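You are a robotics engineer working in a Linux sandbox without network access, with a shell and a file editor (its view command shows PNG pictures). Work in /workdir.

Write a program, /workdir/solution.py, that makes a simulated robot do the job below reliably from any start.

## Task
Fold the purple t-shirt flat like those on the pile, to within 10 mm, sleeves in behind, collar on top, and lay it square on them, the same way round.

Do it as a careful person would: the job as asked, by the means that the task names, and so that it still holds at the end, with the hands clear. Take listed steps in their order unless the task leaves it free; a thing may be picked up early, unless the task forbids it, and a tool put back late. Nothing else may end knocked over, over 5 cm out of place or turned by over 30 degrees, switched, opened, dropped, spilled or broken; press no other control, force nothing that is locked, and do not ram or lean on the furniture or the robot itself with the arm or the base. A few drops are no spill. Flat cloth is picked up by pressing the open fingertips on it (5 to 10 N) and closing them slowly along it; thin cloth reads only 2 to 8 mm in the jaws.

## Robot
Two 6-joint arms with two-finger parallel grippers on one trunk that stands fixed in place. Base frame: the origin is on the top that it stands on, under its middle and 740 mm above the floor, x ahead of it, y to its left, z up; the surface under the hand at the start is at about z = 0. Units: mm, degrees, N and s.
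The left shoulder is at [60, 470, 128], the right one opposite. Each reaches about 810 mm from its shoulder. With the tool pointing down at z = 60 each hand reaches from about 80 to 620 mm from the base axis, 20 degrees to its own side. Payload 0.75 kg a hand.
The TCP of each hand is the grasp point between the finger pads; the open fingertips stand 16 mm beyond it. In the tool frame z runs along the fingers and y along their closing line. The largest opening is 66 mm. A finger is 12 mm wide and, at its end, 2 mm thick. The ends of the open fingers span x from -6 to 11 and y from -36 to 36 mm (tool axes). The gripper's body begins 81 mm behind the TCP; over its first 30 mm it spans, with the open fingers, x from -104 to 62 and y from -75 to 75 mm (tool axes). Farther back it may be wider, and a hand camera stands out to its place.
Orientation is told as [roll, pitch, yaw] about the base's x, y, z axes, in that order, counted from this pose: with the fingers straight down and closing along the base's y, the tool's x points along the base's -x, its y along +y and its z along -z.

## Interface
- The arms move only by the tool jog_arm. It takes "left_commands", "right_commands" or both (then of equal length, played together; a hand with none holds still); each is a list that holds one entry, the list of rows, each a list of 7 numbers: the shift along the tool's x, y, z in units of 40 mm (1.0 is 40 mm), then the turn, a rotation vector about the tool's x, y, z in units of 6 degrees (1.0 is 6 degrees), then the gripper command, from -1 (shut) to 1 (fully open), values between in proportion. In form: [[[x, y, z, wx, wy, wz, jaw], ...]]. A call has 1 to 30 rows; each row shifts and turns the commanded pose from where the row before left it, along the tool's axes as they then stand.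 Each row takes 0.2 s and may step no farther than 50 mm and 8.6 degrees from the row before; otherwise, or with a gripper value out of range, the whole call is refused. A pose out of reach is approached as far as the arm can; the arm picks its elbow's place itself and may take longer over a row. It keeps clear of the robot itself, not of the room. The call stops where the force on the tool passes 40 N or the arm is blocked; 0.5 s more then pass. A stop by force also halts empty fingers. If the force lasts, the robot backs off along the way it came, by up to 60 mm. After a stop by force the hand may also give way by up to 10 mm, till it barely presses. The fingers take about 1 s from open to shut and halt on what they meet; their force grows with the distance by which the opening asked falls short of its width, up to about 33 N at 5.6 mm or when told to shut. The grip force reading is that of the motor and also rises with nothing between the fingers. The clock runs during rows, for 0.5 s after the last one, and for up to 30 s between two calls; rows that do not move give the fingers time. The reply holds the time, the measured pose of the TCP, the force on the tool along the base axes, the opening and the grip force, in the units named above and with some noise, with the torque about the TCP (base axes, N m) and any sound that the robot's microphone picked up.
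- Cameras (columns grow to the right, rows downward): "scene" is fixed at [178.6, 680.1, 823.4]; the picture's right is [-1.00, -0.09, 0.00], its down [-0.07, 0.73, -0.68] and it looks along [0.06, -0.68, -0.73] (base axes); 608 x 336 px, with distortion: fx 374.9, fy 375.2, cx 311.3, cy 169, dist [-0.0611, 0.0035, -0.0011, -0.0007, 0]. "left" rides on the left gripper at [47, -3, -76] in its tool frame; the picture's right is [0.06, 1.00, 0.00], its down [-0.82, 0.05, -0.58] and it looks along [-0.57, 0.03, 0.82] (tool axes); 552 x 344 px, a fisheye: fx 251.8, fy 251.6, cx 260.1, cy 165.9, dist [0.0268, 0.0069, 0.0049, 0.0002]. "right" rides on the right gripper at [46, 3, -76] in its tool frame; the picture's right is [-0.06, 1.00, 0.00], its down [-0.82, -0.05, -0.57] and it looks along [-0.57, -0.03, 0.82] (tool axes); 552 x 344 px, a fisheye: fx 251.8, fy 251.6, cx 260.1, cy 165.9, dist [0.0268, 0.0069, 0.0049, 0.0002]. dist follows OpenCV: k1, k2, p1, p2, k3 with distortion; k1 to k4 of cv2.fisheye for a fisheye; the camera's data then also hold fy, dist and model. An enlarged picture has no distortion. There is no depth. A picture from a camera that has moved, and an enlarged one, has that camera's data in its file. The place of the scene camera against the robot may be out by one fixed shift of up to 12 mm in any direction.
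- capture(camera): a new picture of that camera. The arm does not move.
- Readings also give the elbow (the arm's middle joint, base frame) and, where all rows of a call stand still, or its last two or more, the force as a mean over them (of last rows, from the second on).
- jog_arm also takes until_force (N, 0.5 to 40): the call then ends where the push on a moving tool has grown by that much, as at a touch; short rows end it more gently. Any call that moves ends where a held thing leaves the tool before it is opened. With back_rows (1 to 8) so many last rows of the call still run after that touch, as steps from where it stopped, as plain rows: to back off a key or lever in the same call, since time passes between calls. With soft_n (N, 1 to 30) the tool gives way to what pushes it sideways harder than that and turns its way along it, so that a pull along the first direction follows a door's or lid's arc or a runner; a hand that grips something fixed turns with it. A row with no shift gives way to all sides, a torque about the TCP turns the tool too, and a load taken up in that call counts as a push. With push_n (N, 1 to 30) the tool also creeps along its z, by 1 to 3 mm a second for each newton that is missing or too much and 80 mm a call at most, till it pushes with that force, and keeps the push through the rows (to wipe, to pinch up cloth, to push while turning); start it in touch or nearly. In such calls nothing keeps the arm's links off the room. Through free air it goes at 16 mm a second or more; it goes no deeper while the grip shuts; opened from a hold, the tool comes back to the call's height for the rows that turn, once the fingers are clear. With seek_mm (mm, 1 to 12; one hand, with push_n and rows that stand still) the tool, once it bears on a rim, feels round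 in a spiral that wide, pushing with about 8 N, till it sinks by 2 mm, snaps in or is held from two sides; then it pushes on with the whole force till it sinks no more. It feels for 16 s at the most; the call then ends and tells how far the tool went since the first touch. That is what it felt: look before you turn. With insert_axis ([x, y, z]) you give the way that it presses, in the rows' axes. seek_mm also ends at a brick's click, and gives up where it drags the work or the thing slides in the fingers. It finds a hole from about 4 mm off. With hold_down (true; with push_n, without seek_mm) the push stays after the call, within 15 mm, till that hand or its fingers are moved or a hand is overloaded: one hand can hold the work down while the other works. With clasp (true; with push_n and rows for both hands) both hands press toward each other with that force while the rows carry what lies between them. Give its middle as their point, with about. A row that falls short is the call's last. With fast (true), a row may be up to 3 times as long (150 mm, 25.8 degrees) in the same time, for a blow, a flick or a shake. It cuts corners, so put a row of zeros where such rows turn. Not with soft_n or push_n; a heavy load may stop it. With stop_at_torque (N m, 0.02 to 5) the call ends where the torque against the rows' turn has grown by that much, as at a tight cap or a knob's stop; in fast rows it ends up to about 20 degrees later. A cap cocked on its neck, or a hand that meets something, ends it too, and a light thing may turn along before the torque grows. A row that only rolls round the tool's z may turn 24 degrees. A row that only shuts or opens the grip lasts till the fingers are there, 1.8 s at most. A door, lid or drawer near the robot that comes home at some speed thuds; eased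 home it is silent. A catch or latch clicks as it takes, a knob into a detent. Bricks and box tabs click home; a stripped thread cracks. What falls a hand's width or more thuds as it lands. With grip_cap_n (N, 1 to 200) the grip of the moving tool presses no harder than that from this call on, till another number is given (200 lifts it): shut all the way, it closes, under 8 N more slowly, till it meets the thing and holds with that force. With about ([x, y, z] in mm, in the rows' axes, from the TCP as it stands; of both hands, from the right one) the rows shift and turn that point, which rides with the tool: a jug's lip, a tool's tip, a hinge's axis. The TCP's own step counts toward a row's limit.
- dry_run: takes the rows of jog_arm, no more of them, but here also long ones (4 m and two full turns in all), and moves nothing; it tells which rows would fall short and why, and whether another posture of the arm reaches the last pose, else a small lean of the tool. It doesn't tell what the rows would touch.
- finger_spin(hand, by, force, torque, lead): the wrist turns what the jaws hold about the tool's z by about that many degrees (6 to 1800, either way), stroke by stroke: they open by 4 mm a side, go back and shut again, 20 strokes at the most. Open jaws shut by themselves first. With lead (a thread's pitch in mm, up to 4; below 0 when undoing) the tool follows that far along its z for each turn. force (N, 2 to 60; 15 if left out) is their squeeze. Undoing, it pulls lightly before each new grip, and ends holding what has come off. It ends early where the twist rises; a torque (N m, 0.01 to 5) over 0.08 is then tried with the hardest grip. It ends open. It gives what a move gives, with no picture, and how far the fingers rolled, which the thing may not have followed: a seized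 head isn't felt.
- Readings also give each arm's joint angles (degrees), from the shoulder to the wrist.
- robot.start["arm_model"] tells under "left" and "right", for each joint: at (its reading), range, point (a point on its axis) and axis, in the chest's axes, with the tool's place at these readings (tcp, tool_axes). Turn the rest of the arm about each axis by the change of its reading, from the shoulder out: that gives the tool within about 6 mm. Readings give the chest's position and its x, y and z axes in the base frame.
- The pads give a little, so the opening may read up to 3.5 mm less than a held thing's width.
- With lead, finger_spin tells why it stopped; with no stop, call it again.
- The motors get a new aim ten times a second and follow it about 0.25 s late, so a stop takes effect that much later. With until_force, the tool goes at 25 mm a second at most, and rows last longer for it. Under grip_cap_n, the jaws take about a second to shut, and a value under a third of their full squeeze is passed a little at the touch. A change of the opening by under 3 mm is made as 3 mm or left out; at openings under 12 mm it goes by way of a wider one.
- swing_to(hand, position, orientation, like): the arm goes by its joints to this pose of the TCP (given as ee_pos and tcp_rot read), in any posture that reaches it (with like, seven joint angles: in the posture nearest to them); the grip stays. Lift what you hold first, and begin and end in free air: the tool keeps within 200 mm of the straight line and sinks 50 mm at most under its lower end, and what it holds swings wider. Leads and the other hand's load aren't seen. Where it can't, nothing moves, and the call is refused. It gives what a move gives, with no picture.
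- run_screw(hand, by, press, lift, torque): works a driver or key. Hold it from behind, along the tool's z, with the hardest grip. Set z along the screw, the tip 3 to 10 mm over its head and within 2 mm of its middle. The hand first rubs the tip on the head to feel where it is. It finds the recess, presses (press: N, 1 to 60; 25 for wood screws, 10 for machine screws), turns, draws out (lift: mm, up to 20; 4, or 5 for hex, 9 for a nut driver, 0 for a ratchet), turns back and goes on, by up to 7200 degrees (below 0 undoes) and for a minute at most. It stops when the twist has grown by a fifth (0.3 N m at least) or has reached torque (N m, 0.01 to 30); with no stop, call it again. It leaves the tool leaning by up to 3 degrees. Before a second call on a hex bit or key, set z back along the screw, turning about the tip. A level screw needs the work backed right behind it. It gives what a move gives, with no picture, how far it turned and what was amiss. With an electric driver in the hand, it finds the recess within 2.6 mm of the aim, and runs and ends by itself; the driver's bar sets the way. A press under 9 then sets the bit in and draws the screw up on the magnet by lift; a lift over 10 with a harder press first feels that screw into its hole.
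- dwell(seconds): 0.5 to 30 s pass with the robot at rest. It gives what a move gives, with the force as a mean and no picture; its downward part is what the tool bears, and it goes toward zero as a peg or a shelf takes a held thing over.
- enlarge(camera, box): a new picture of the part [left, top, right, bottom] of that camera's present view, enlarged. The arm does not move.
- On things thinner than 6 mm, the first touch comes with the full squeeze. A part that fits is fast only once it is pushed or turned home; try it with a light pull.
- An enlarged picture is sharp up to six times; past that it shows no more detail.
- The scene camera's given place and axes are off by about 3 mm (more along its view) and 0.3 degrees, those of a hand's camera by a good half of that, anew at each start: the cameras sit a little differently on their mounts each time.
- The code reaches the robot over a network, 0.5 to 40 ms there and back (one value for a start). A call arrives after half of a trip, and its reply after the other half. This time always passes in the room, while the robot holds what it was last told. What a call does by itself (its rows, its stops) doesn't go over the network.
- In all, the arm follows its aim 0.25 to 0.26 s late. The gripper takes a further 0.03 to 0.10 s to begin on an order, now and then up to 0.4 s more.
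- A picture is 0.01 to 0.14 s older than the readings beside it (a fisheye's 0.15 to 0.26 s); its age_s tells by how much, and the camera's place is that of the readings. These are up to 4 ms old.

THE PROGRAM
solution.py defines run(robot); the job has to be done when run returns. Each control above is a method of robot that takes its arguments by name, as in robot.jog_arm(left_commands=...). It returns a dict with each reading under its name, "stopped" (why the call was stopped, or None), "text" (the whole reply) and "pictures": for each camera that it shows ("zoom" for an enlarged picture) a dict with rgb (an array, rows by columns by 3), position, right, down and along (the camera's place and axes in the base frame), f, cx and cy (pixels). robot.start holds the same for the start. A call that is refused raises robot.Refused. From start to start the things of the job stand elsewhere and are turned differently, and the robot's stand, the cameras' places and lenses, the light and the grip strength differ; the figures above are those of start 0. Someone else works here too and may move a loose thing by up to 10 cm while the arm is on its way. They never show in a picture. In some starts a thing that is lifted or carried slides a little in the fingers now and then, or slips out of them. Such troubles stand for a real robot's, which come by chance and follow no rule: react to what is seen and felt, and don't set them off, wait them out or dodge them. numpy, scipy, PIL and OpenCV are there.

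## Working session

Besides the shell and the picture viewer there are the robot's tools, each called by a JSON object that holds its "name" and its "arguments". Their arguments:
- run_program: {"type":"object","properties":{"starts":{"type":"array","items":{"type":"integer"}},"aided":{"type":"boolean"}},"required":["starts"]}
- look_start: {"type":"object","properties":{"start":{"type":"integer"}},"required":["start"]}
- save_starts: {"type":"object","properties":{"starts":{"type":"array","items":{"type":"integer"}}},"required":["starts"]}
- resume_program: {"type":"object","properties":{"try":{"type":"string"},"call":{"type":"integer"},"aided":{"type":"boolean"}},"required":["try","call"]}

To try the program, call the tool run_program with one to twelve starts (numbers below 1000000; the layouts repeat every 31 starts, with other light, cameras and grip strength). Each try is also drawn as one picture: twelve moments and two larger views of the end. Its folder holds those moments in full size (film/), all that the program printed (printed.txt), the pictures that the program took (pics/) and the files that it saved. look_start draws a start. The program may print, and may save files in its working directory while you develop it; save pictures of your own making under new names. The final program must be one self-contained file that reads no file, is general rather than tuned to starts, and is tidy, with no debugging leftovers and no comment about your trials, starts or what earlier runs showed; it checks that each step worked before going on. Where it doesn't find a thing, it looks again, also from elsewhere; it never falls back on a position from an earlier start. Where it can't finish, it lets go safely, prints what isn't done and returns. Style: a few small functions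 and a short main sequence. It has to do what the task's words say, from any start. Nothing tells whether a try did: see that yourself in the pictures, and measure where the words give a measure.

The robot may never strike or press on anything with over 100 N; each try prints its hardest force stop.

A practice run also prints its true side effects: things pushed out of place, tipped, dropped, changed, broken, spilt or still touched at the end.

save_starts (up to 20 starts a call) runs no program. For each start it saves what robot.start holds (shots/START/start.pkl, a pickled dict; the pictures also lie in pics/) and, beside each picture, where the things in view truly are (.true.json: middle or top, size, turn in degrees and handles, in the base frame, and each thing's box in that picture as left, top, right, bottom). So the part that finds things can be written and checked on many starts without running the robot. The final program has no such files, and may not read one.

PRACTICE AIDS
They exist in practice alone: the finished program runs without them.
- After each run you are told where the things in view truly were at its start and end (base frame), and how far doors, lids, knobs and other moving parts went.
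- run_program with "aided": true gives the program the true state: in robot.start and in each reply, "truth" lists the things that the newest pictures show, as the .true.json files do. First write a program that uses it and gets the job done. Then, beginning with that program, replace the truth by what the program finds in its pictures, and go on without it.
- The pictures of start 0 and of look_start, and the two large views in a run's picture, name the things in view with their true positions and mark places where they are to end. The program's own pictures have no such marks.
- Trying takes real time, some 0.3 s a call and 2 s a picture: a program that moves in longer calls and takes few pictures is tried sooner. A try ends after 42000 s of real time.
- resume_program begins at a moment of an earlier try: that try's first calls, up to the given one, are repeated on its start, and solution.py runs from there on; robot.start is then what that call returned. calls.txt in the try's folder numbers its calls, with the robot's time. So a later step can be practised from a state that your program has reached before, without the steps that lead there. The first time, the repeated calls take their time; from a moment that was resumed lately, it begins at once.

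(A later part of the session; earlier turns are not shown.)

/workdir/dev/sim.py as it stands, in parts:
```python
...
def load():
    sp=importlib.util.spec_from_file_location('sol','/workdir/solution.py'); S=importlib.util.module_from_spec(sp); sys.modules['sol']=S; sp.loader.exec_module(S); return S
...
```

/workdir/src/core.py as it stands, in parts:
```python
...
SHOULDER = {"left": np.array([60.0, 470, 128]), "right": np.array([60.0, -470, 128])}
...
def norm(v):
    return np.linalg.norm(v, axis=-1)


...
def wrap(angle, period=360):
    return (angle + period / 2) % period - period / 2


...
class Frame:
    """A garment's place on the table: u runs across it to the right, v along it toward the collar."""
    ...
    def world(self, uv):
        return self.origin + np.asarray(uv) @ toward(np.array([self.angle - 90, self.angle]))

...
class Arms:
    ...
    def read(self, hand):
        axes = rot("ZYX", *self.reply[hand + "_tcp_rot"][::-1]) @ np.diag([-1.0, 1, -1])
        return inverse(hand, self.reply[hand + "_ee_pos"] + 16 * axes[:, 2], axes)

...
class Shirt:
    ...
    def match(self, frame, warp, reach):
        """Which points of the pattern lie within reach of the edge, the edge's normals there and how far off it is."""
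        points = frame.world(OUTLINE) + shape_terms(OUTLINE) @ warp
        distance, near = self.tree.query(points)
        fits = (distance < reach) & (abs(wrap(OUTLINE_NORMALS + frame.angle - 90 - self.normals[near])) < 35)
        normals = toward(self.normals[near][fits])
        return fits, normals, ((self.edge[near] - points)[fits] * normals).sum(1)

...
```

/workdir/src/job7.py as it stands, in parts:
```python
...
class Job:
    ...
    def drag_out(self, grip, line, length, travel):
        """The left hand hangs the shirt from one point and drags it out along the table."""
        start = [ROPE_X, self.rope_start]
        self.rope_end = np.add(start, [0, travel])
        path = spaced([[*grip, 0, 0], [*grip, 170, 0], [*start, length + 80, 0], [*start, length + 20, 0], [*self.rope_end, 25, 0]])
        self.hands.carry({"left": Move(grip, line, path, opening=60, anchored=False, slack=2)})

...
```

View /tmp/b.png

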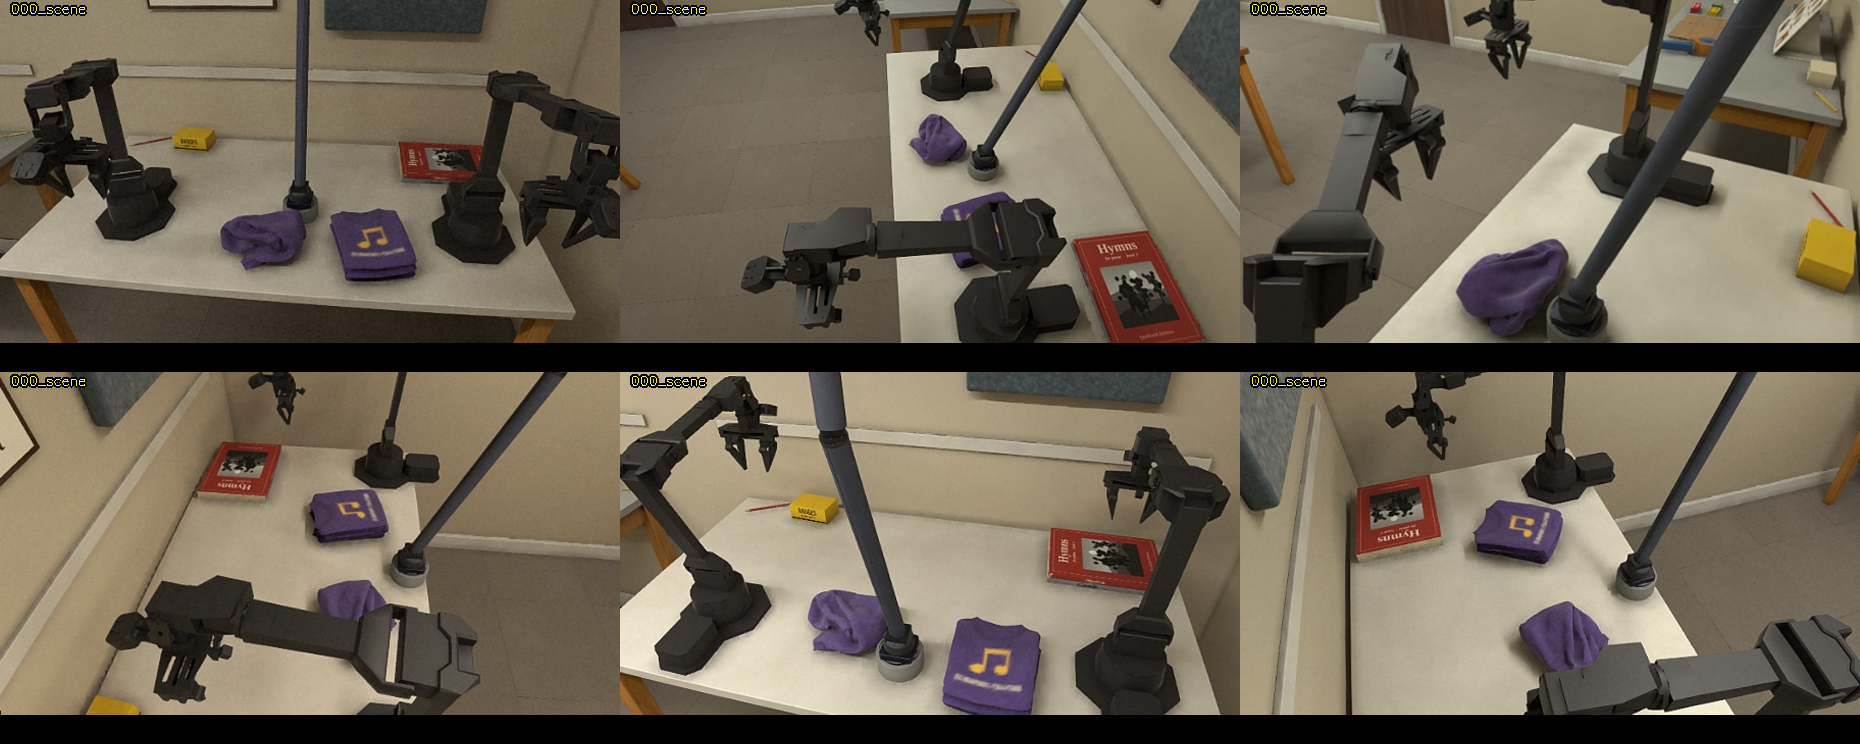

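View /tmp/a.png

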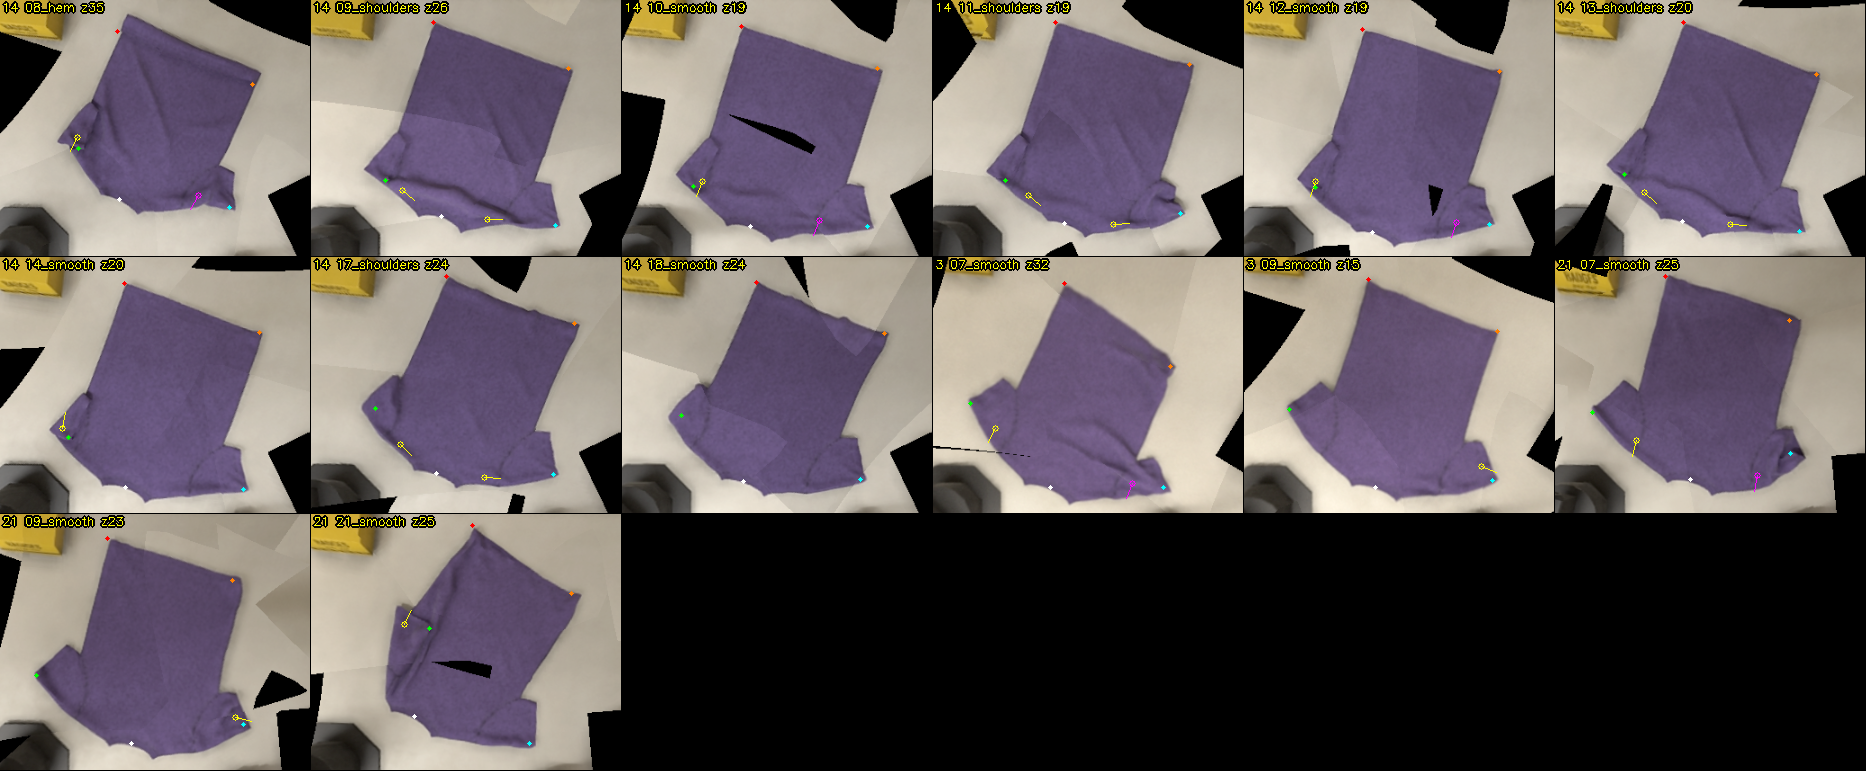

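```bash
cd /workdir/dev; cat > ropes.py <<'E'
import sys,glob,re,pickle,numpy as np,os
names=['hemA','hemB','cufA','cufB','neck']
for run in sys.argv[1:]:
  for d in sorted(glob.glob(f'/workdir/runs/{run}_start*')):
    log=open(d+'/log.txt').read(); parts=log.split('== chart ')
    for i,p in enumerate(parts):
        if i and p.split()[0].endswith('rope'):
            c=pickle.load(open(d+'/c'+p.split()[0]+'.pkl','rb')); t=c['truth']
            if not t: continue
            P=np.array(t['own_corners']+[t['neck']]); 
            m=re.findall(r'carry<drag_out.*l p=\[(.*?)\].*gap=([\d.]+)',parts[i-1]); g0=re.findall(r'pinch<carry<drag_out.*F=\[.*, (-?\d+)\] gap=([\d.]+)',parts[i-1])
            if not m: continue
            h=np.array(eval(m[-1][0])); dist=np.linalg.norm(P[:,:2]-h[:2],axis=1); o=np.argsort(dist)
            nxt=parts[i+1] if i+1<len(parts) else ''; s=re.search(r'area (\d+).*neck ([\d.]+) sh ([\d.]+) ([\d.]+).*all ([\d.]+).*(True|False)',nxt)
            print(os.path.basename(d)[:3],d.split('start')[1].rjust(2),p.split()[0][:2],'F,gap',g0[-1],m[-1][1],'held',names[o[0]],round(dist[o[0]]),names[o[1]],round(dist[o[1]]),'tail',names[o[-1]],round(dist[o[-1]]),names[o[-2]],round(dist[o[-2]]),'->',nxt.split()[0][3:] if nxt else '',s and s.groups())
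E
python ropes.py 016 017 | sed "s/[(',)]//g"
```

```text
016  0 04 Fgap 15 4.5 4.5 held hemA 21 hemB 208 tail cufA 424 neck 322 -> corners 77008 0.70 0.33 1.00 0.47 False
016  0 09 Fgap 9 3.8 3.5 held hemA 30 hemB 213 tail cufA 470 neck 385 -> corners 93768 0.73 0.92 1.00 0.58 False
016  1 04 Fgap 16 3.9 3.9 held hemA 19 hemB 232 tail cufA 423 neck 366 -> corners 74264 0.87 0.67 1.00 0.41 False
016  1 07 Fgap 16 2.9 2.3 held cufA 15 neck 179 tail hemA 413 cufB 398 -> corners 73476 0.57 1.00 1.00 0.47 True
016  1 09 Fgap 14 5.2 3.6 held cufB 22 neck 179 tail hemB 422 cufA 364 -> corners 85984 0.97 1.00 1.00 0.54 False
016 12 04 Fgap 15 6.3 5.6 held hemA 30 hemB 238 tail cufA 430 neck 368 -> corners 81208 1.00 1.00 1.00 0.49 False
016 14 04 Fgap 11 4.8 3.0 held hemA 25 hemB 224 tail cufA 412 neck 367 -> corners 77168 0.73 0.17 1.00 0.44 False
016 20 04 Fgap 13 4.0 3.8 held hemA 21 hemB 211 tail cufA 387 neck 376 -> corners 61012 0.73 0.00 1.00 0.21 False
016 20 06 Fgap 15 3.8 3.5 held hemB 24 hemA 216 tail cufB 319 neck 318 -> failed 53196 0.70 1.00 0.42 0.25 True
016 20 08 Fgap 14 4.0 3.5 held neck 3 cufA 101 tail hemB 373 hemA 359 -> corners 58916 1.00 1.00 0.42 0.28 False
016 20 10 Fgap 12 4.8 2.5 held hemA 4 hemB 232 tail cufA 447 neck 350 -> corners 85924 0.77 1.00 1.00 0.53 False
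016 21 04 Fgap 20 4.4 4.1 held hemA 16 hemB 220 tail cufA 403 neck 350 -> corners 84504 0.90 1.00 1.00 0.51 False
016 24 04 Fgap 16 4.9 4.6 held hemA 20 hemB 120 tail neck 384 cufA 358 -> corners 71332 0.77 0.67 1.00 0.45 False
016 24 13 Fgap 16 3.8 3.5 held cufB 13 neck 227 tail cufA 414 hemB 350 -> corners 98976 0.00 0.00 0.00 0.48 False
016 26 04 Fgap 13 4.7 4.3 held hemA 24 hemB 182 tail cufA 389 neck 346 -> failed 39344 0.33 0.00 1.00 0.18 False
016 26 07 Fgap 13 7.9 6.8 held cufB 8 hemA 27 tail cufA 335 hemB 169 -> corners 35468 0.67 0.50 0.92 0.32 False
016 26 10 Fgap 12 7.2 6.1 held cufB 8 hemA 10 tail cufA 378 neck 207 -> corners 41008 0.97 0.92 0.83 0.27 False
016 27 04 Fgap 12 4.1 3.6 held hemA 21 cufB 225 tail cufA 406 neck 359 -> corners 68996 0.77 0.75 1.00 0.41 False
016 27 11 Fgap 10 4.3 3.8 held hemA 21 cufB 245 tail neck 411 cufA 393 -> corners 64540 0.80 0.00 1.00 0.34 False
016 27 13 Fgap 15 4.2 3.8 held cufB 83 neck 123 tail hemB 353 cufA 345 -> corners 52664 0.00 0.00 0.00 0.34 False
016 27 15 Fgap 14 4.3 4.1 held hemA 27 hemB 238 tail cufA 427 neck 294 -> corners 79208 1.00 0.67 1.00 0.46 False
016  3 04 Fgap 11 3.6 3.5 held hemA 10 hemB 116 tail cufA 398 neck 382 -> corners 69516 0.93 1.00 1.00 0.47 False
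016  6 04 Fgap 13 4.2 3.7 held hemA 13 hemB 123 tail neck 375 cufA 341 -> corners 71768 0.30 0.00 1.00 0.34 False
016  6 06 Fgap 10 4.1 3.9 held cufA 23 neck 220 tail hemA 413 cufB 364 -> corners 69044 0.07 1.00 0.00 0.40 False
016  6 08 Fgap 12 4.7 4.4 held cufB 12 neck 196 tail hemB 442 cufA 355 -> corners 87412 1.00 1.00 1.00 0.54 False
016  9 04 Fgap 16 3.8 3.5 held hemA 27 hemB 216 tail cufA 374 neck 366 -> corners 77092 0.00 0.00 0.00 0.34 False
016  9 06 Fgap 18 4.3 3.8 held cufB 25 hemB 53 tail cufA 248 hemA 237 -> failed 37916 0.53 1.00 1.00 0.28 False
016  9 09 Fgap 18 3.5 3.2 held neck 9 cufA 74 tail hemA 390 hemB 275 -> corners 53960 0.00 0.00 0.00 0.29 False
016  9 11 Fgap 20 3.8 3.5 held hemB 11 hemA 195 tail cufB 449 neck 305 -> corners 84876 0.50 1.00 1.00 0.49 True
017  0 04 Fgap 14 4.9 4.5 held hemA 30 cufB 218 tail cufA 394 neck 346 -> corners 72564 0.73 0.58 1.00 0.47 False
017  0 19 Fgap 12 3.5 3.5 held hemB 20 hemA 210 tail cufB 419 neck 348 -> corners 76004 1.00 1.00 1.00 0.48 True
017  1 04 Fgap 16 4.2 3.9 held hemA 27 hemB 218 tail cufA 421 neck 356 -> corners 76016 0.80 0.58 1.00 0.43 False
017 12 04 Fgap 17 7.0 5.6 held hemA 23 hemB 244 tail cufA 430 cufB 275 -> corners 79724 0.93 1.00 1.00 0.48 False
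017 12 21 Fgap 12 4.2 3.8 held hemB 14 hemA 186 tail cufB 402 neck 306 -> corners 88088 0.90 1.00 1.00 0.60 True
017 14 04 Fgap 13 4.2 3.8 held hemA 23 hemB 204 tail cufA 407 neck 373 -> corners 61452 0.00 0.00 0.00 0.34 False
017 14 06 Fgap 16 3.9 3.6 held cufB 25 neck 220 tail cufA 451 hemB 393 -> corners 92564 0.00 0.00 0.00 0.55 False
017 14 15 Fgap 14 4.8 4.4 held cufB 20 neck 143 tail hemB 467 cufA 379 -> corners 87768 0.83 1.00 0.92 0.56 False
017 20 04 Fgap 18 4.0 3.8 held hemA 24 hemB 152 tail cufA 369 neck 307 -> loosen 42824 0.87 0.83 1.00 0.21 False
017 20 06 Fgap 20 3.5 3.0 held cufA 16 neck 182 tail hemA 373 cufB 326 -> corners 76096 0.53 1.00 0.50 0.49 True
017 20 08 Fgap 10 2.8 2.8 held hemA 14 hemB 210 tail neck 359 cufA 338 -> loosen 49976 0.87 0.00 0.00 0.24 False
017 20 10 Fgap 15 4.8 4.5 held cufA 11 neck 84 tail cufB 322 hemA 320 -> loosen 45556 0.80 1.00 0.50 0.22 False
017 20 12 Fgap 16 4.8 4.5 held hemA 14 hemB 28 tail cufA 346 neck 328 -> loosen 46192 0.80 0.00 0.25 0.26 False
017 20 14 Fgap 12 5.5 5.0 held cufA 20 neck 189 tail hemA 422 cufB 421 -> corners 64044 0.97 1.00 1.00 0.37 False
017 20 17 Fgap 12 4.0 3.8 held cufB 21 neck 186 tail hemB 414 cufA 357 -> loosen 55688 0.93 0.25 1.00 0.24 False
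017 21 04 Fgap 16 4.4 4.1 held hemA 16 hemB 233 tail cufA 425 neck 355 -> corners 77940 0.73 0.25 1.00 0.42 False
017 21 16 Fgap 14 3.7 3.7 held hemB 16 hemA 233 tail cufB 426 neck 373 -> loosen 59948 0.77 0.00 1.00 0.28 False
017 21 18 Fgap 15 3.7 3.7 held cufB 26 neck 174 tail hemB 417 cufA 400 -> corners 80952 0.57 1.00 0.75 0.50 False
017 21 22 Fgap 25 6.8 6.1 held cufB 54 hemA 157 tail hemB 403 cufA 347 -> corners 83148 0.80 1.00 0.75 0.49 False
017 24 04 Fgap 18 4.1 3.8 held hemA 30 hemB 180 tail cufA 361 neck 349 -> loosen 48404 0.00 0.00 0.00 0.31 False
017 24 06 Fgap 14 4.1 3.8 held neck 11 cufA 59 tail hemA 336 hemB 308 -> loosen 44968 0.77 0.00 1.00 0.28 False
017 24 08 Fgap 14 6.7 6.4 held hemA 1 hemB 87 tail cufA 341 neck 272 -> loosen 46932 0.97 0.50 1.00 0.20 False
017 24 10 Fgap 21 4.3 4.1 held cufA 24 neck 185 tail hemA 423 cufB 412 -> corners 81300 0.87 1.00 0.92 0.49 True
017 24 13 Fgap 13 4.6 4.3 held hemB 9 hemA 248 tail cufB 449 neck 377 -> loosen 53008 0.67 0.00 1.00 0.26 False
017 24 15 Fgap 12 4.6 4.6 held cufB 21 neck 188 tail hemB 438 cufA 417 -> loosen 59464 0.77 0.50 1.00 0.19 False
017 24 17 Fgap 6 3.5 3.5 held hemB 22 hemA 237 tail neck 366 cufB 357 -> corners 63940 0.53 0.00 1.00 0.27 False
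017 26 04 Fgap 11 5.0 4.3 held hemA 18 hemB 117 tail neck 392 cufA 348 -> corners 57504 0.67 0.33 1.00 0.29 False
017 26 06 Fgap 11 4.0 3.6 held cufB 43 neck 145 tail cufA 363 hemB 338 -> loosen 56500 0.80 1.00 1.00 0.29 False
017 26 08 Fgap 14 6.8 4.3 held hemB 13 cufA 24 tail cufB 367 hemA 273 -> corners 56984 1.00 1.00 1.00 0.27 False
017 26 10 Fgap 17 6.1 4.0 held hemA 12 hemB 156 tail neck 341 cufA 260 -> loosen 42720 0.63 1.00 0.00 0.23 False
017 26 12 Fgap 10 4.3 4.0 held neck 0 cufA 124 tail hemB 294 hemA 287 -> loosen 43168 0.67 0.17 1.00 0.24 False
017 26 14 Fgap 12 6.8 6.5 held hemA 4 hemB 15 tail neck 285 cufB 266 -> loosen 43676 0.70 1.00 0.00 0.26 False
017 27 04 Fgap 14 4.1 3.8 held hemA 10 hemB 190 tail cufA 392 neck 344 -> corners 87296 0.50 0.67 1.00 0.50 False
017 27 06 Fgap 21 5.5 3.4 held cufB 54 neck 135 tail hemB 383 cufA 363 -> loosen 62128 0.83 1.00 0.08 0.25 False
017 27 08 Fgap 13 5.0 4.5 held hemB 14 cufA 15 tail cufB 399 neck 218 -> corners 52352 0.80 1.00 1.00 0.33 True
017 27 10 Fgap 12 3.9 3.8 held cufB 15 hemA 168 tail hemB 401 cufA 383 -> corners 61336 0.67 0.75 0.08 0.35 False
017 27 13 Fgap 12 3.8 3.8 held hemB 11 cufA 202 tail cufB 449 neck 364 -> corners 93124 0.80 1.00 1.00 0.60 True
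017  3 04 Fgap 14 3.9 3.6 held hemA 10 hemB 177 tail cufA 405 neck 355 -> corners 81444 1.00 0.92 1.00 0.46 False
017  3 18 Fgap 16 8.8 8.1 held cufA 51 hemB 51 tail cufB 258 neck 125 -> loosen 39544 0.90 0.92 0.75 0.27 False
017  3 20 Fgap 16 4.2 4.0 held cufB 24 neck 179 tail hemB 419 cufA 380 -> corners 99324 1.00 1.00 1.00 0.64 False
017  6 04 Fgap 14 5.4 5.0 held hemA 20 hemB 150 tail cufA 435 neck 387 -> corners 97124 0.73 1.00 1.00 0.60 False
017  6 17 Fgap 22 8.2 6.8 held cufA 18 neck 43 tail hemA 354 hemB 294 -> loosen 50316 0.70 1.00 0.75 0.28 False
017  6 19 Fgap 12 4.7 4.5 held hemA 25 hemB 192 tail cufA 429 neck 307 -> corners 78964 0.97 0.75 1.00 0.44 False
017  9 04 Fgap 15 3.8 3.5 held hemA 22 hemB 191 tail cufA 425 neck 362 -> corners 80164 0.97 0.67 1.00 0.51 False
017  9 19 Fgap 14 3.5 3.0 held hemB 15 hemA 224 tail cufB 410 neck 292 -> loosen 64252 0.77 1.00 0.17 0.25 False
```

```bash
cd /workdir/dev; grep -A8 "^package" ../runs/017_start3/log.txt | cut -c1-260; grep -B3 -A3 "out of reach" ../runs/017_start21/log.txt | cut -c1-260 | head -12; python - <<'E'
import pickle,numpy as np
s=pickle.load(open('/workdir/shots/0/start.pkl','rb'))
print([j['range'] for j in s['arm_model']['left']['joints']] if 'joints' in s['arm_model']['left'] else s['arm_model']['left'])
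T=pickle.load(open('truth.pkl','rb')); print(type(T), list(T)[:3], T[list(T)[0]] if isinstance(T,dict) else T[0])
E
cat t5.py
```

```text
package Frame(origin=array([228. , 199.7]), angle=np.float64(158.43480263599488)) [173.6 223.3] -73.10780876498059 76.94129304334717
touch 1761 {'left': (array([317., 218.]), 338, array([ 191., -173.,   78.,   -9.]), array([ -82.,   41.,   61.,   15.,   45., -149.])), 'right': (array([280., 125.]), 338, array([ 138., -264.,   78.,   -9.]), array([105., -35., 158., -49.,  52.,  76.]))}
TROUBLE 3 the cloth is out of reach
#229 recover<<module> t=412.3 dt=2.6 real=1 | l p=[293, 509, 307] F=[3, 1, 2] gap=64.2
#230 recover<<module> t=416.2 dt=3.9 real=2 | r p=[291, -508, 306] F=[-2, 1, -3] gap=64.4
{'su': (165, 135), 'sleeve': 86, 'sv': 275, 'corner': 64, 'hem': 412, 'ctop': 0.75, 'clean': 45, 'margin': 50, 'peek': True}
#231 take<cover<look<look_round t=419.3 dt=3.1 real=2 | l p=[421, 297, 365] F=[-4, 1, -2] gap=64.2
#233 take<cover<look<look_round t=421.3 dt=2.0 real=1 | l p=[258, 176, 397] F=[-2, 2, -4] gap=64.2
== chart 16_heap after call 234 {'centre': [247.0, 191.0, 16.0], 'top_z': 57.0, 'own_corners': [[160.0, 167.0, 16.0], [180.0, 224.0, 13.0], [264.0, 233.0, 15.0], [230.0, 151.0, 21.0]], 'lies_open': 0.25, 'neck': [126.0, 223.0, 3.0]}
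#140 touch<pinch<take<lay_by_shoulders t=244.5 dt=5.3 real=3 | l p=[206, 346, 55] F=[1, 0, 1] gap=41.5 | r p=[119, 86, 45] F=[0, 0, 2] gap=41.5
#141 touch<pinch<take<lay_by_shoulders t=245.8 dt=1.3 real=4 | l p=[202, 347, 18] F=[0, 2, 8] gap=41.5 | r p=[119, 86, 20] F=[0, 4, 10] gap=41.8
lag {'left': array([1.2, 0.8, 0.3]), 'right': array([ 1.4, -0.1,  1.8])}
#142 pinch<take<lay_by_shoulders<unfold t=246.6 dt=0.8 real=5 | l p=[203, 346, 17] F=[-4, 5, 22] gap=40.8 | r p=[119, 87, 20] F=[0, 0, 15] gap=41.8 left hand out of reach, approached as far as the arm can: row 1 (row 1: the arm would meet the robot's body; sho
The cloth is thick here: a pose was out of reach
#143 pinch<take<lay_by_shoulders<unfold t=247.9 dt=1.3 real=14 | l p=[206, 343, 17] F=[3, 1, 16] gap=3.1 | r p=[133, 88, 20] F=[2, 3, 15] gap=3.1
   snap pinch left 144
   snap pinch right 145
--
shirt 2 [569.1 175.7] angle 175 shear 2 area 64604.0 neck 0.70 sh 0.00 0.17 hem 0.26 sides 0.00 0.00 all 0.13 sleeves 0.00 0.00 False
profile [[66, 74, 80, 82, 89, 91, 88], [37, 54, 78, 89, 102, 101, 93]]
touch 2380 {'left': (array([547., 193.]), 0, array([183., 241.,  29.,   0.]), array([-30.,  -2., 143., -50.,  57., -85.])), 'right': (array([527., 131.]), 0, array([186., 169.,  29.,   0.]), array([ 75.,  39.,  81.,  41.,  17., -49.]))}
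{'at': [6.25, -4.33, 0.0, 94.1, -0.09, 91.35, 6.17], 'range': [[-175.0, 175.0], [-104.0, 70.0], [0.0, 0.0], [2.0, 178.0], [-175.0, 175.0], [-105.0, 126.0], [-175.0, 175.0]], 'point': [[60.0, 470.0, -48.0], [60.0, 470.0, 0.0], [60.0, 470.0, 0.0], [96.5, 466.0, 303.7], [295.3, 444.2, 304.5], [394.7, 433.3, 304.9], [392.7, 433.7, 200.2]], 'axis': [[0.0, 0.0, -1.0], [0.1089, 0.9941, 0.0], [0.0, 0.0, 0.0], [0.1089, 0.9941, 0.0], [-0.994, 0.1089, -0.0041], [0.1089, 0.9941, 0.0015], [0.0192, -0.0036, 0.9998]], 'slides': [False, False, False, False, False, False, False], 'tcp': [391.0, 434.1, 105.2], 'tool_axes': [[-0.9998, 0.0005, 0.0184], [0.0006, 1.0, 0.0036], [-0.0184, 0.0036, -0.9998]]}
<class 'dict'> [0, 1, 2] [{'name': 'purple choir t-shirt', 'centre': [145.0, 159.0, 30.0], 'corners': [[143.0, 288.0, 18.0], [36.0, 163.0, 2.0], [106.0, 68.0, 35.0], [238.0, 123.0, 49.0]], 'top_z': 78.0, 'own_corners': [[108.0, 162.0, 2.0], [103.0, 220.0, 2.0], [94.0, 180.0, 23.0], [178.0, 168.0, 1.0]], 'lies_open': 0.21, 'neck': [162.0, 229.0, 3.0], 'box': [311, 204, 389, 286]}, {'name': 'music book', 'centre': [557.0, -403.0, 24.0], 'size': [228.0, 302.0, 16.0], 'yaw': -1.0, 'tilt': 0, 'foot_top_z': [16.0, 32.0], 'box': [193, 68, 276, 126]}, {'name': 'music book', 'centre': [558.0, -403.0, 8.0], 'size': [228.0, 302.0, 16.0], 'yaw': -1.0, 'tilt': 0, 'foot_top_z': [0.0, 16.0], 'box': [194, 77, 276, 129]}, {'name': 'stock box', 'centre': [630.0, 500.0, 28.0], 'size': [130.0, 85.0, 55.0], 'yaw': -95.0, 'tilt': 0, 'foot_top_z': [0.0, 55.0], 'box': [80, 316, 139, 344]}, {'name': 'folded purple t-shirt', 'centre': [180.0, -184.0, 52.0], 'size': [189.0, 229.0, 21.0], 'yaw': -77.0, 'tilt': 0, 'foot_top_z': [42.0, 62.0], 'box': [303, 115, 380, 159]}, {'name': 'folded purple t-shirt', 'centre': [180.0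, -181.0, 31.0], 'size': [189.0, 229.0, 21.0], 'yaw': -76.0, 'tilt': 0, 'foot_top_z': [18.0, 43.0], 'box': [304, 134, 381, 165]}, {'name': 'folded purple t-shirt', 'centre': [187.0, -183.0, 10.0], 'size': [189.0, 229.0, 21.0], 'yaw': -78.0, 'tilt': 0, 'foot_top_z': [-2.0, 22.0], 'box': [303, 136, 377, 168]}, {'name': 'pencil', 'centre': [645.0, 680.0, 3.0], 'size': [170.0, 8.0, 7.0], 'yaw': -60.0, 'tilt': 0, 'foot_top_z': [0.0, 7.0]}]
import sys,pickle,numpy as np,importlib.util
sys.path.insert(0,'/workdir/dev'); import sim
S=sim.load(); T=pickle.load(open('/workdir/dev/truth.pkl','rb'))
class R: start=pickle.load(open('/workdir/shots/0/start.pkl','rb'))
arms=S.Arms(R); H=S.Hands(arms)
for n in range(31):
    P=[t for t in T[n] if 'folded' in t['name']]
    if not P: print(n,'none'); continue
    p=max(P,key=lambda t:t['centre'][2]); f=S.Frame(np.array(p['centre'][:2]),p['yaw']+90)
    arms.pile,arms.pile_size,arms.pile_top=f,np.array([189,229.]),62
    out=[]
    for v,z in ((-135,300),(-100,265),(-60,250),(85,80)):
        w=S.waypoint(f,v,z,104); pts={h:np.r_[w[:2]+S.SIDE[h]*52*S.toward(w[3]),z] for h in S.HANDS}; o=[]
        for h,g in zip(S.HANDS,S.HANDS[::-1]):
            turn,tilt=H.CARRIES[:,0],H.CARRIES[:,1:]; best=None
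            for hd in (w[3],w[3]+180):
                q,c=arms.strain(h,pts[h],S.hand_axes(hd+turn,tilt),pts[g]); cost=S.norm(tilt)+2*abs(turn)+20*c; k=cost.argmin()
                if best is None or cost[k]<best[0]: best=(cost[k],tilt[k],turn[k],c[k])
            o.append('%s(%d,%d)%s%s'%(h[0],*best[1],'t%d'%best[2] if best[2] else '','!%d'%best[3] if best[3]>0.5 else ''))
        out.append('%-30s'%' '.join(o))
    sh=[t for t in T[n] if 'choir' in t['name']][0]['centre']
    print('%2d'%n,'%4d %4d %4d'%(*f.origin,f.angle),'heap %4d %4d'%tuple(sh[:2]),*out)
```

```bash
cd /workdir/dev; python - <<'E'
import pickle,numpy as np,sim
S=sim.load(); T=pickle.load(open('truth.pkl','rb'))
for n in range(31):
    P=[t for t in T[n] if 'folded' in t['name']]
    oth={t['name'][:5]:np.round(t['centre'][:2]).astype(int).tolist() for t in T[n] if 'folded' not in t['name']}
    if not P: print(n,'none',oth); continue
    p=max(P,key=lambda t:t['centre'][2]); f=S.Frame(np.array(p['centre'][:2]),p['yaw']+90)
    d=[S.norm(np.r_[f.world([-62,v]),62+z]-S.SHOULDER['left']) for v,z in ((139,228),(132,201),(84,171),(19,125),(-34,72),(-79,16))]
    print(n,f.origin.round(),round(S.wrap(f.angle)),np.round(d).astype(int),oth)
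E
```

```text
0 [ 180. -184.] 13 [633 626 614 605 606 614] {'purpl': [145, 159], 'music': [558, -403], 'stock': [630, 500], 'penci': [645, 680]}
1 [ 259. -279.] -4 [793 784 757 726 705 695] {'purpl': [141, 184], 'music': [558, -403]}
2 [ 284. -121.] 1 [659 649 619 584 562 552] {'purpl': [169, 123], 'music': [558, -403]}
3 [ 240. -258.] -32 [835 824 781 725 683 652] {'purpl': [233, 113], 'music': [558, -453], 'stock': [630, 450], 'penci': [645, 630]}
4 [ 303. -111.] 1 [662 652 621 584 560 548] {'purpl': [106, 150], 'music': [558, -403]}
5 [136. 196.] -168 [401 389 367 351 350 362] {'purpl': [136, -62]}
6 [ 226. -258.] -15 [789 779 746 705 676 658] {'purpl': [191, 147], 'music': [558, -403]}
7 [ 138. -198.] -15 [702 693 662 626 602 590] {'purpl': [161, 160], 'music': [558, -403], 'stock': [630, 500]}
8 [ 174. -224.] -18 [746 736 702 661 633 615] {'purpl': [203, 141], 'music': [558, -403]}
9 [ 185. -191.] 16 [634 627 617 612 615 626] {'purpl': [184, 132], 'music': [558, -453]}
10 [ 231. -272.] -25 [828 818 778 729 692 666] {'purpl': [200, 218], 'music': [558, -403]}
11 [  15. -194.] -2 [635 628 615 606 606 614] {'purpl': [75, 132], 'music': [458, -453], 'stock': [530, 450], 'penci': [545, 630]}
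12 [ 257. -259.] 23 [706 700 694 694 700 712] {'purpl': [107, 166], 'music': [558, -403], 'stock': [630, 500]}
13 [ 266. -226.] -24 [799 789 748 696 657 630] {'purpl': [205, 57], 'music': [558, -503], 'stock': [630, 400]}
14 [ 127. -220.] 25 [620 615 619 631 648 670] {'purpl': [158, 104], 'music': [508, -453], 'stock': [580, 450]}
15 [ 185. -245.] -5 [736 727 702 674 657 650] {'purpl': [181, 104], 'stock': [630, 400], 'penci': [645, 580]}
16 [ 189. -184.] 19 [622 615 608 606 611 624] {'purpl': [195, 156], 'music': [558, -403]}
17 [241. -74.] -15 [638 626 587 538 503 482] {'purpl': [106, 176], 'music': [558, -353]}
18 [ 130. -231.] -33 [775 764 724 673 635 609] {'purpl': [136, 150], 'music': [508, -453]}
19 [ 271. -158.] 2 [680 670 643 612 594 586] {'purpl': [139, 151], 'music': [558, -403]}
20 [ 186. -159.] 8 [626 618 600 584 578 582] {'purpl': [210, 163], 'music': [558, -353]}
21 [  75. -206.] 4 [643 636 624 616 617 625] {'purpl': [146, 87], 'music': [508, -453], 'stock': [580, 450]}
22 [ 42. 235.] -171 [385 371 339 306 292 297] {'purpl': [130, -124]}
23 [ 234. -123.] -4 [647 637 607 571 548 537] {'purpl': [129, 115], 'music': [558, -403], 'stock': [630, 500]}
24 [ 111. -255.] -3 [716 708 690 671 662 661] {'purpl': [117, 142], 'music': [558, -403], 'stock': [630, 500]}
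25 [ 239. -263.] -30 [834 824 782 727 687 657] {'purpl': [106, 153], 'music': [558, -403], 'stock': [630, 500]}
26 [ 226. -190.] -19 [738 728 691 644 610 588] {'purpl': [203, 141], 'music': [558, -403], 'stock': [630, 500], 'penci': [645, 680]}
27 [ 205. -221.] 18 [663 656 649 645 649 660] {'purpl': [181, 65], 'music': [558, -503], 'stock': [630, 400]}
28 [ 121. -220.] 9 [656 649 639 632 634 644] {'purpl': [106, 138], 'music': [558, -403], 'stock': [630, 500]}
29 [ 94. 261.] -156 [367 352 318 283 268 273] {'purpl': [136, -20]}
30 [ 129. -209.] 14 [636 629 623 621 627 640] {'purpl': [198, 214], 'music': [558, -353]}
```

```bash
cd /workdir/runs; for d in 016_start* 017_start*; do awk -v d=$d '/^\{/{p=$0} /^profile/{pr=$0} /^package/{print d, p; print "    ", pr; sub(/Frame.*\)\)/,""); print "    ", $0} /^JUDGE/{print "    ", $0}' $d/log.txt | sed "s/np.float64//g; s/'//g" | cut -c1-170; done; python - <<'E'
import re,glob,numpy as np
for d in sorted(glob.glob('/workdir/runs/017_start*')):
    for l in open(d+'/log.txt'):
        m=re.match(r"pile Frame\(origin=array\(\[(.*?)\]\), angle=np.float64\((.*?)\)\) \[(.*?)\] \[(.*?)\] (.*)",l)
        if m:
            t=eval(m[5]); o=np.array(eval(m[1])); a=np.radians(t['yaw']); R=np.array([[np.cos(a),np.sin(a)],[-np.sin(a),np.cos(a)]])
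            print(d[-8:],'off',(R@(o-t['centre'][:2])).round(1),'ang',round((float(m[2])-t['yaw']-90+180)%360-180,1),'size',m[3],'mark',(R@(np.array(m[4].split(),float)[:2]-t['centre'][:2])).round(1),m[4].split()[2],t['foot_top_z'])
E
```

```text
016_start0 {steps: 6, rinset: 22, su: (140, 170), spread: (slide, pull), sleeve: 91, corner: 72, cv: 24, half: (left, right), hem: 405, inset: 54, width: 104, tlean: 30, 
     profile [[68, 71, 73, 74, 74, 81, 79], [84, 88, 90, 93, 96, 99, 100]]
     package  [183.5 218. ]
016_start1 {steps: 6, rinset: 22, su: (165, 135), spread: (sweep, slide), sleeve: 91, corner: 72, cv: 24, half: (left, right), hem: 418, inset: 48, width: 104, tlean: 30,
     profile [[93, 93, 91, 90, 91, 91, 91], [68, 75, 85, 94, 93, 91, 87]]
     package  [181.4 208.6]
016_start12 {steps: 6, rinset: 14, su: (165, 135), spread: (slide, pull), sleeve: 91, corner: 78, cv: 24, half: (left,), hem: 418, inset: 48, width: 104, tlean: 50, tstro
     profile [[69, 83, 91, 91, 86, 82, 76], [61, 83, 88, 97, 101, 100, 97]]
     package  [189.7 212.1]
016_start14 {steps: 6, rinset: 14, su: (165, 135), spread: (sweep, slide), sleeve: 91, corner: 72, cv: 14, half: (left,), hem: 418, inset: 48, width: 120, tlean: 30, tstr
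     profile [[69, 81, 86, 94, 91, 85, 79], [68, 77, 86, 92, 101, 107, 104]]
     package  [225.4 260.7]
016_start14 {steps: 6, rinset: 14, su: (165, 135), spread: (sweep, slide), sleeve: 91, corner: 72, cv: 14, half: (left,), hem: 418, inset: 48, width: 120, tlean: 30, tstr
     profile [[69, 81, 86, 94, 91, 85, 79], [68, 77, 86, 92, 101, 107, 104]]
     package  [229.1 260.6]
016_start20 {steps: 6, rinset: 22, su: (140, 170), spread: (sweep, slide), sleeve: 91, corner: 78, cv: 24, half: (left, right), hem: 405, inset: 54, width: 120, tlean: 50
     profile [[67, 75, 80, 84, 88, 85, 82], [67, 77, 95, 96, 94, 98, 97]]
     package  [179.4 200.3]
016_start21 {steps: 6, rinset: 14, su: (165, 135), spread: (pull, sweep), sleeve: 91, corner: 78, cv: 14, half: (left,), hem: 418, inset: 48, width: 104, tlean: 50, tstro
     profile [[82, 92, 94, 96, 94, 92, 84], [73, 81, 88, 94, 96, 98, 99]]
     package  [200.  247.2]
016_start21 {steps: 6, rinset: 14, su: (165, 135), spread: (pull, sweep), sleeve: 91, corner: 78, cv: 14, half: (left,), hem: 418, inset: 48, width: 104, tlean: 50, tstro
     profile [[82, 92, 94, 96, 94, 92, 84], [73, 81, 88, 94, 96, 98, 99]]
     package  [199.5 248.8]
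016_start3 {steps: 6, rinset: 14, su: (140, 170), spread: (sweep, slide), sleeve: 91, corner: 78, cv: 14, half: (left,), hem: 405, inset: 54, width: 104, tlean: 50, tstro
     profile [[54, 78, 94, 106, 111, 112, 106], [78, 79, 82, 84, 90, 99, 91]]
     package  [186.2 268.8]
017_start0 {su: (140, 170), sleeve: 86, sv: 295, corner: 54, hem: 412, ctop: 1, clean: 28, margin: 34, peek: True}
     profile [[48, 53, 58, 60, 67, 72, 69], [34, 45, 49, 63, 77, 87, 88]]
     package  [167.1 214.7] -69.66522411730504 72.5782235191304
     JUDGE size [181.3 224.6] off [1.1 2.1] print [[16.0, 26.0, 37.0], [22.0, 22.0, 31.0], [15.0, 29.0, 35.0]]
017_start1 {su: (165, 135), sleeve: 86, sv: 295, corner: 64, hem: 412, ctop: 1, clean: 28, margin: 34, peek: False}
     profile [[68, 75, 76, 78, 84, 82, 78], [45, 58, 68, 77, 87, 86, 84]]
     package  [183.3 210.8] -91.96180395868772 89.96127445006607
     JUDGE size [197.7 216.9] off [  7.3 -10.8] print [[21.0, 10.0, 22.0], [21.0, 12.0, 23.0], [14.0, 9.0, 28.0]]
017_start12 {su: (165, 135), sleeve: 86, sv: 275, corner: 64, hem: 412, ctop: 1, clean: 28, margin: 50, peek: True}
     profile [[55, 65, 71, 74, 79, 74, 66], [57, 64, 67, 79, 82, 83, 81]]
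     package  [176.7 207.8] -88.51651258591308 86.77769111967734
     JUDGE size [182.3 212. ] off [ 0.2 -4. ] print [[13.0, 26.0, 40.0], [9.0, 14.0, 25.0], [5.0, 13.0, 27.0]]
017_start3 {su: (140, 170), sleeve: 86, sv: 275, corner: 54, hem: 412, ctop: 1, clean: 28, margin: 50, peek: False}
     profile [[29, 31, 37, 43, 59, 65, 67], [74, 82, 94, 100, 100, 98, 88]]
     package  [173.6 223.3] -73.10780876498059 76.94129304334717
017_start6 {su: (140, 170), sleeve: 86, sv: 275, corner: 54, hem: 412, ctop: 0.75, clean: 45, margin: 34, peek: True}
     profile [[44, 46, 55, 65, 74, 76, 70], [48, 60, 69, 80, 89, 87, 81]]
     package  [169.8 220.6] -69.52496986259109 85.08354439642963
     JUDGE size [210.7 214. ] off [-5.5  3.6] print [[30.0, 27.0, 30.0], [19.0, 32.0, 36.0], [14.0, 30.0, 33.0]]
017_start9 {su: (140, 170), sleeve: 86, sv: 275, corner: 54, hem: 412, ctop: 1, clean: 28, margin: 34, peek: False}
     profile [[63, 47, 53, 56, 64, 66, 66], [45, 58, 76, 89, 103, 105, 100]]
     package  [165.8 216. ] -71.69043472185754 78.98806819112492
     JUDGE size [176.7 217.6] off [-8.4 -1.7] print False
7_start0 off [ 0.8 -4.4] ang 1.2 size 187.  230.4 mark [ -0.1 -56. ] 56.7 [42.0, 62.0]
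7_start0 off [ 3.4 -2.4] ang 1.6 size 189.8 229.3 mark [ 0.8 -4.4] 56.7 [42.0, 62.0]
7_start1 off [ 3.4 -4.4] ang 0.9 size 189.5 229.7 mark [  0.5 -55.9] 58.9 [42.0, 62.0]
7_start1 off [ 3.4 -3.3] ang 1.6 size 188.  231.2 mark [ 3.4 -4.4] 58.9 [42.0, 62.0]
_start12 off [-2.  -1.9] ang 0.9 size 187.  231.7 mark [ -2.5 -54.1] 59.9 [42.0, 62.0]
_start12 off [-1.3 -1.4] ang 1.0 size 188.1 232.7 mark [-2.  -1.9] 59.9 [42.0, 62.0]
_start14 off [-2.3 -7.4] ang 0.7 size 188.7 232.8 mark [ -1.8 -58.2] 60.2 [42.0, 62.0]
_start20 off [-1.   2.3] ang 2.3 size 189.4 232.  mark [ -2.1 -48.7] 58.1 [42.0, 62.0]
_start21 off [  2.3 -11.7] ang 1.1 size 192.2 232.9 mark [  0.  -63.1] 61.7 [42.0, 62.0]
_start24 off [ 2.4 -0.5] ang 3.2 size 191.9 234.2 mark [  3.8 -49.6] 60. [42.0, 62.0]
_start26 off [ 1.6 -7.4] ang 0.8 size 190.2 231.3 mark [ -0.1 -59.5] 58.6 [42.0, 62.0]
_start27 off [-2.2  1.1] ang 2.7 size 188.4 234.6 mark [ -2.2 -52. ] 58.7 [42.0, 62.0]
7_start3 off [ 4.7 -6.5] ang 0.6 size 187.  229.5 mark [  1.5 -59. ] 59.3 [42.0, 62.0]
7_start3 off [ 4.3 -6.1] ang 1.6 size 191.6 230.2 mark [ 4.7 -6.5] 59.3 [42.0, 62.0]
7_start6 off [-4.2 -0.3] ang 0.6 size 189.9 231.7 mark [ -4.3 -53.3] 61.4 [42.0, 62.0]
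7_start6 off [-1.5  1.4] ang 1.9 size 190.4 232.6 mark [-4.2 -0.3] 61.4 [42.0, 62.0]
7_start9 off [ 0.4 -0.8] ang 0.6 size 187.  230.9 mark [ -0.2 -52.3] 60.9 [42.0, 62.0]
7_start9 off [ 2.4 -0.2] ang 0.9 size 189.3 229.3 mark [ 0.4 -0.8] 60.9 [42.0, 62.0]
```

```bash
cd /workdir/runs; for d in 017_start{0,1,12,3,6,9,21}; do echo $d; grep -E "^profile" $d/log.txt | head -4; done; cd ../dev; NOT=1 python charts.py 017 0.55 6 c280 '1:^(1[1-6])_(smooth|sleeve|corner|half)' '12:^(1[1-6])_(smooth|sleeve|corner|half)' '0:^(09|1[0-4])_(smooth|sleeve|corner|half)'
```

```text
017_start0
profile [[119, 106, 94, 87, 81, 75, 73], [157, 157, 158, 156, 220, 218, 149]]
profile [[41, 49, 52, 53, 55, 66, 74], [158, 160, 158, 155, 221, 216, 151]]
profile [[44, 54, 60, 62, 70, 76, 74], [105, 100, 97, 91, 89, 90, 90]]
profile [[48, 53, 58, 60, 67, 72, 69], [34, 45, 49, 63, 77, 87, 88]]
017_start1
profile [[131, 117, 106, 95, 88, 83, 79], [159, 158, 158, 156, 221, 220, 150]]
profile [[56, 66, 72, 73, 77, 81, 81], [158, 158, 158, 157, 219, 220, 150]]
profile [[59, 66, 74, 75, 79, 83, 80], [115, 108, 100, 92, 89, 88, 85]]
profile [[68, 75, 76, 78, 84, 82, 78], [45, 58, 68, 77, 87, 86, 84]]
017_start12
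profile [[129, 118, 102, 92, 84, 76, 70], [158, 157, 157, 157, 222, 220, 152]]
profile [[55, 58, 67, 64, 66, 71, 68], [157, 158, 158, 157, 221, 219, 150]]
profile [[62, 69, 77, 76, 79, 75, 68], [134, 119, 107, 95, 88, 84, 83]]
profile [[55, 65, 71, 74, 79, 74, 66], [57, 64, 67, 79, 82, 83, 81]]
017_start3
profile [[163, 146, 124, 107, 100, 89, 83], [159, 158, 156, 157, 222, 220, 150]]
profile [[58, 54, 54, 62, 62, 64, 78], [158, 158, 157, 157, 220, 217, 150]]
profile [[38, 39, 45, 49, 68, 70, 71], [162, 152, 139, 124, 112, 103, 94]]
profile [[29, 31, 37, 43, 59, 65, 67], [74, 82, 94, 100, 100, 98, 88]]
017_start6
profile [[163, 145, 125, 109, 103, 95, 88], [160, 157, 156, 157, 220, 217, 152]]
profile [[61, 58, 59, 62, 63, 83, 85], [160, 158, 157, 155, 222, 218, 151]]
profile [[52, 54, 61, 71, 75, 73, 71], [134, 123, 112, 104, 96, 87, 80]]
profile [[44, 46, 55, 65, 74, 76, 70], [48, 60, 69, 80, 89, 87, 81]]
017_start9
profile [[164, 144, 125, 110, 98, 89, 80], [159, 156, 159, 155, 220, 221, 152]]
profile [[54, 52, 53, 54, 52, 62, 66], [159, 158, 158, 158, 222, 219, 150]]
profile [[29, 29, 33, 37, 53, 56, 57], [167, 156, 147, 139, 129, 122, 117]]
profile [[63, 47, 53, 56, 64, 66, 66], [45, 58, 76, 89, 103, 105, 100]]
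017_start21
profile [[164, 152, 134, 119, 106, 97, 89], [158, 158, 157, 156, 219, 224, 151]]
profile [[39, 55, 70, 77, 82, 88, 89], [160, 160, 157, 155, 219, 220, 152]]
profile [[10, 27, 41, 52, 64, 73, 74], [164, 156, 147, 132, 121, 115, 107]]
profile [[66, 74, 80, 82, 89, 91, 88], [37, 54, 78, 89, 102, 101, 93]]
```

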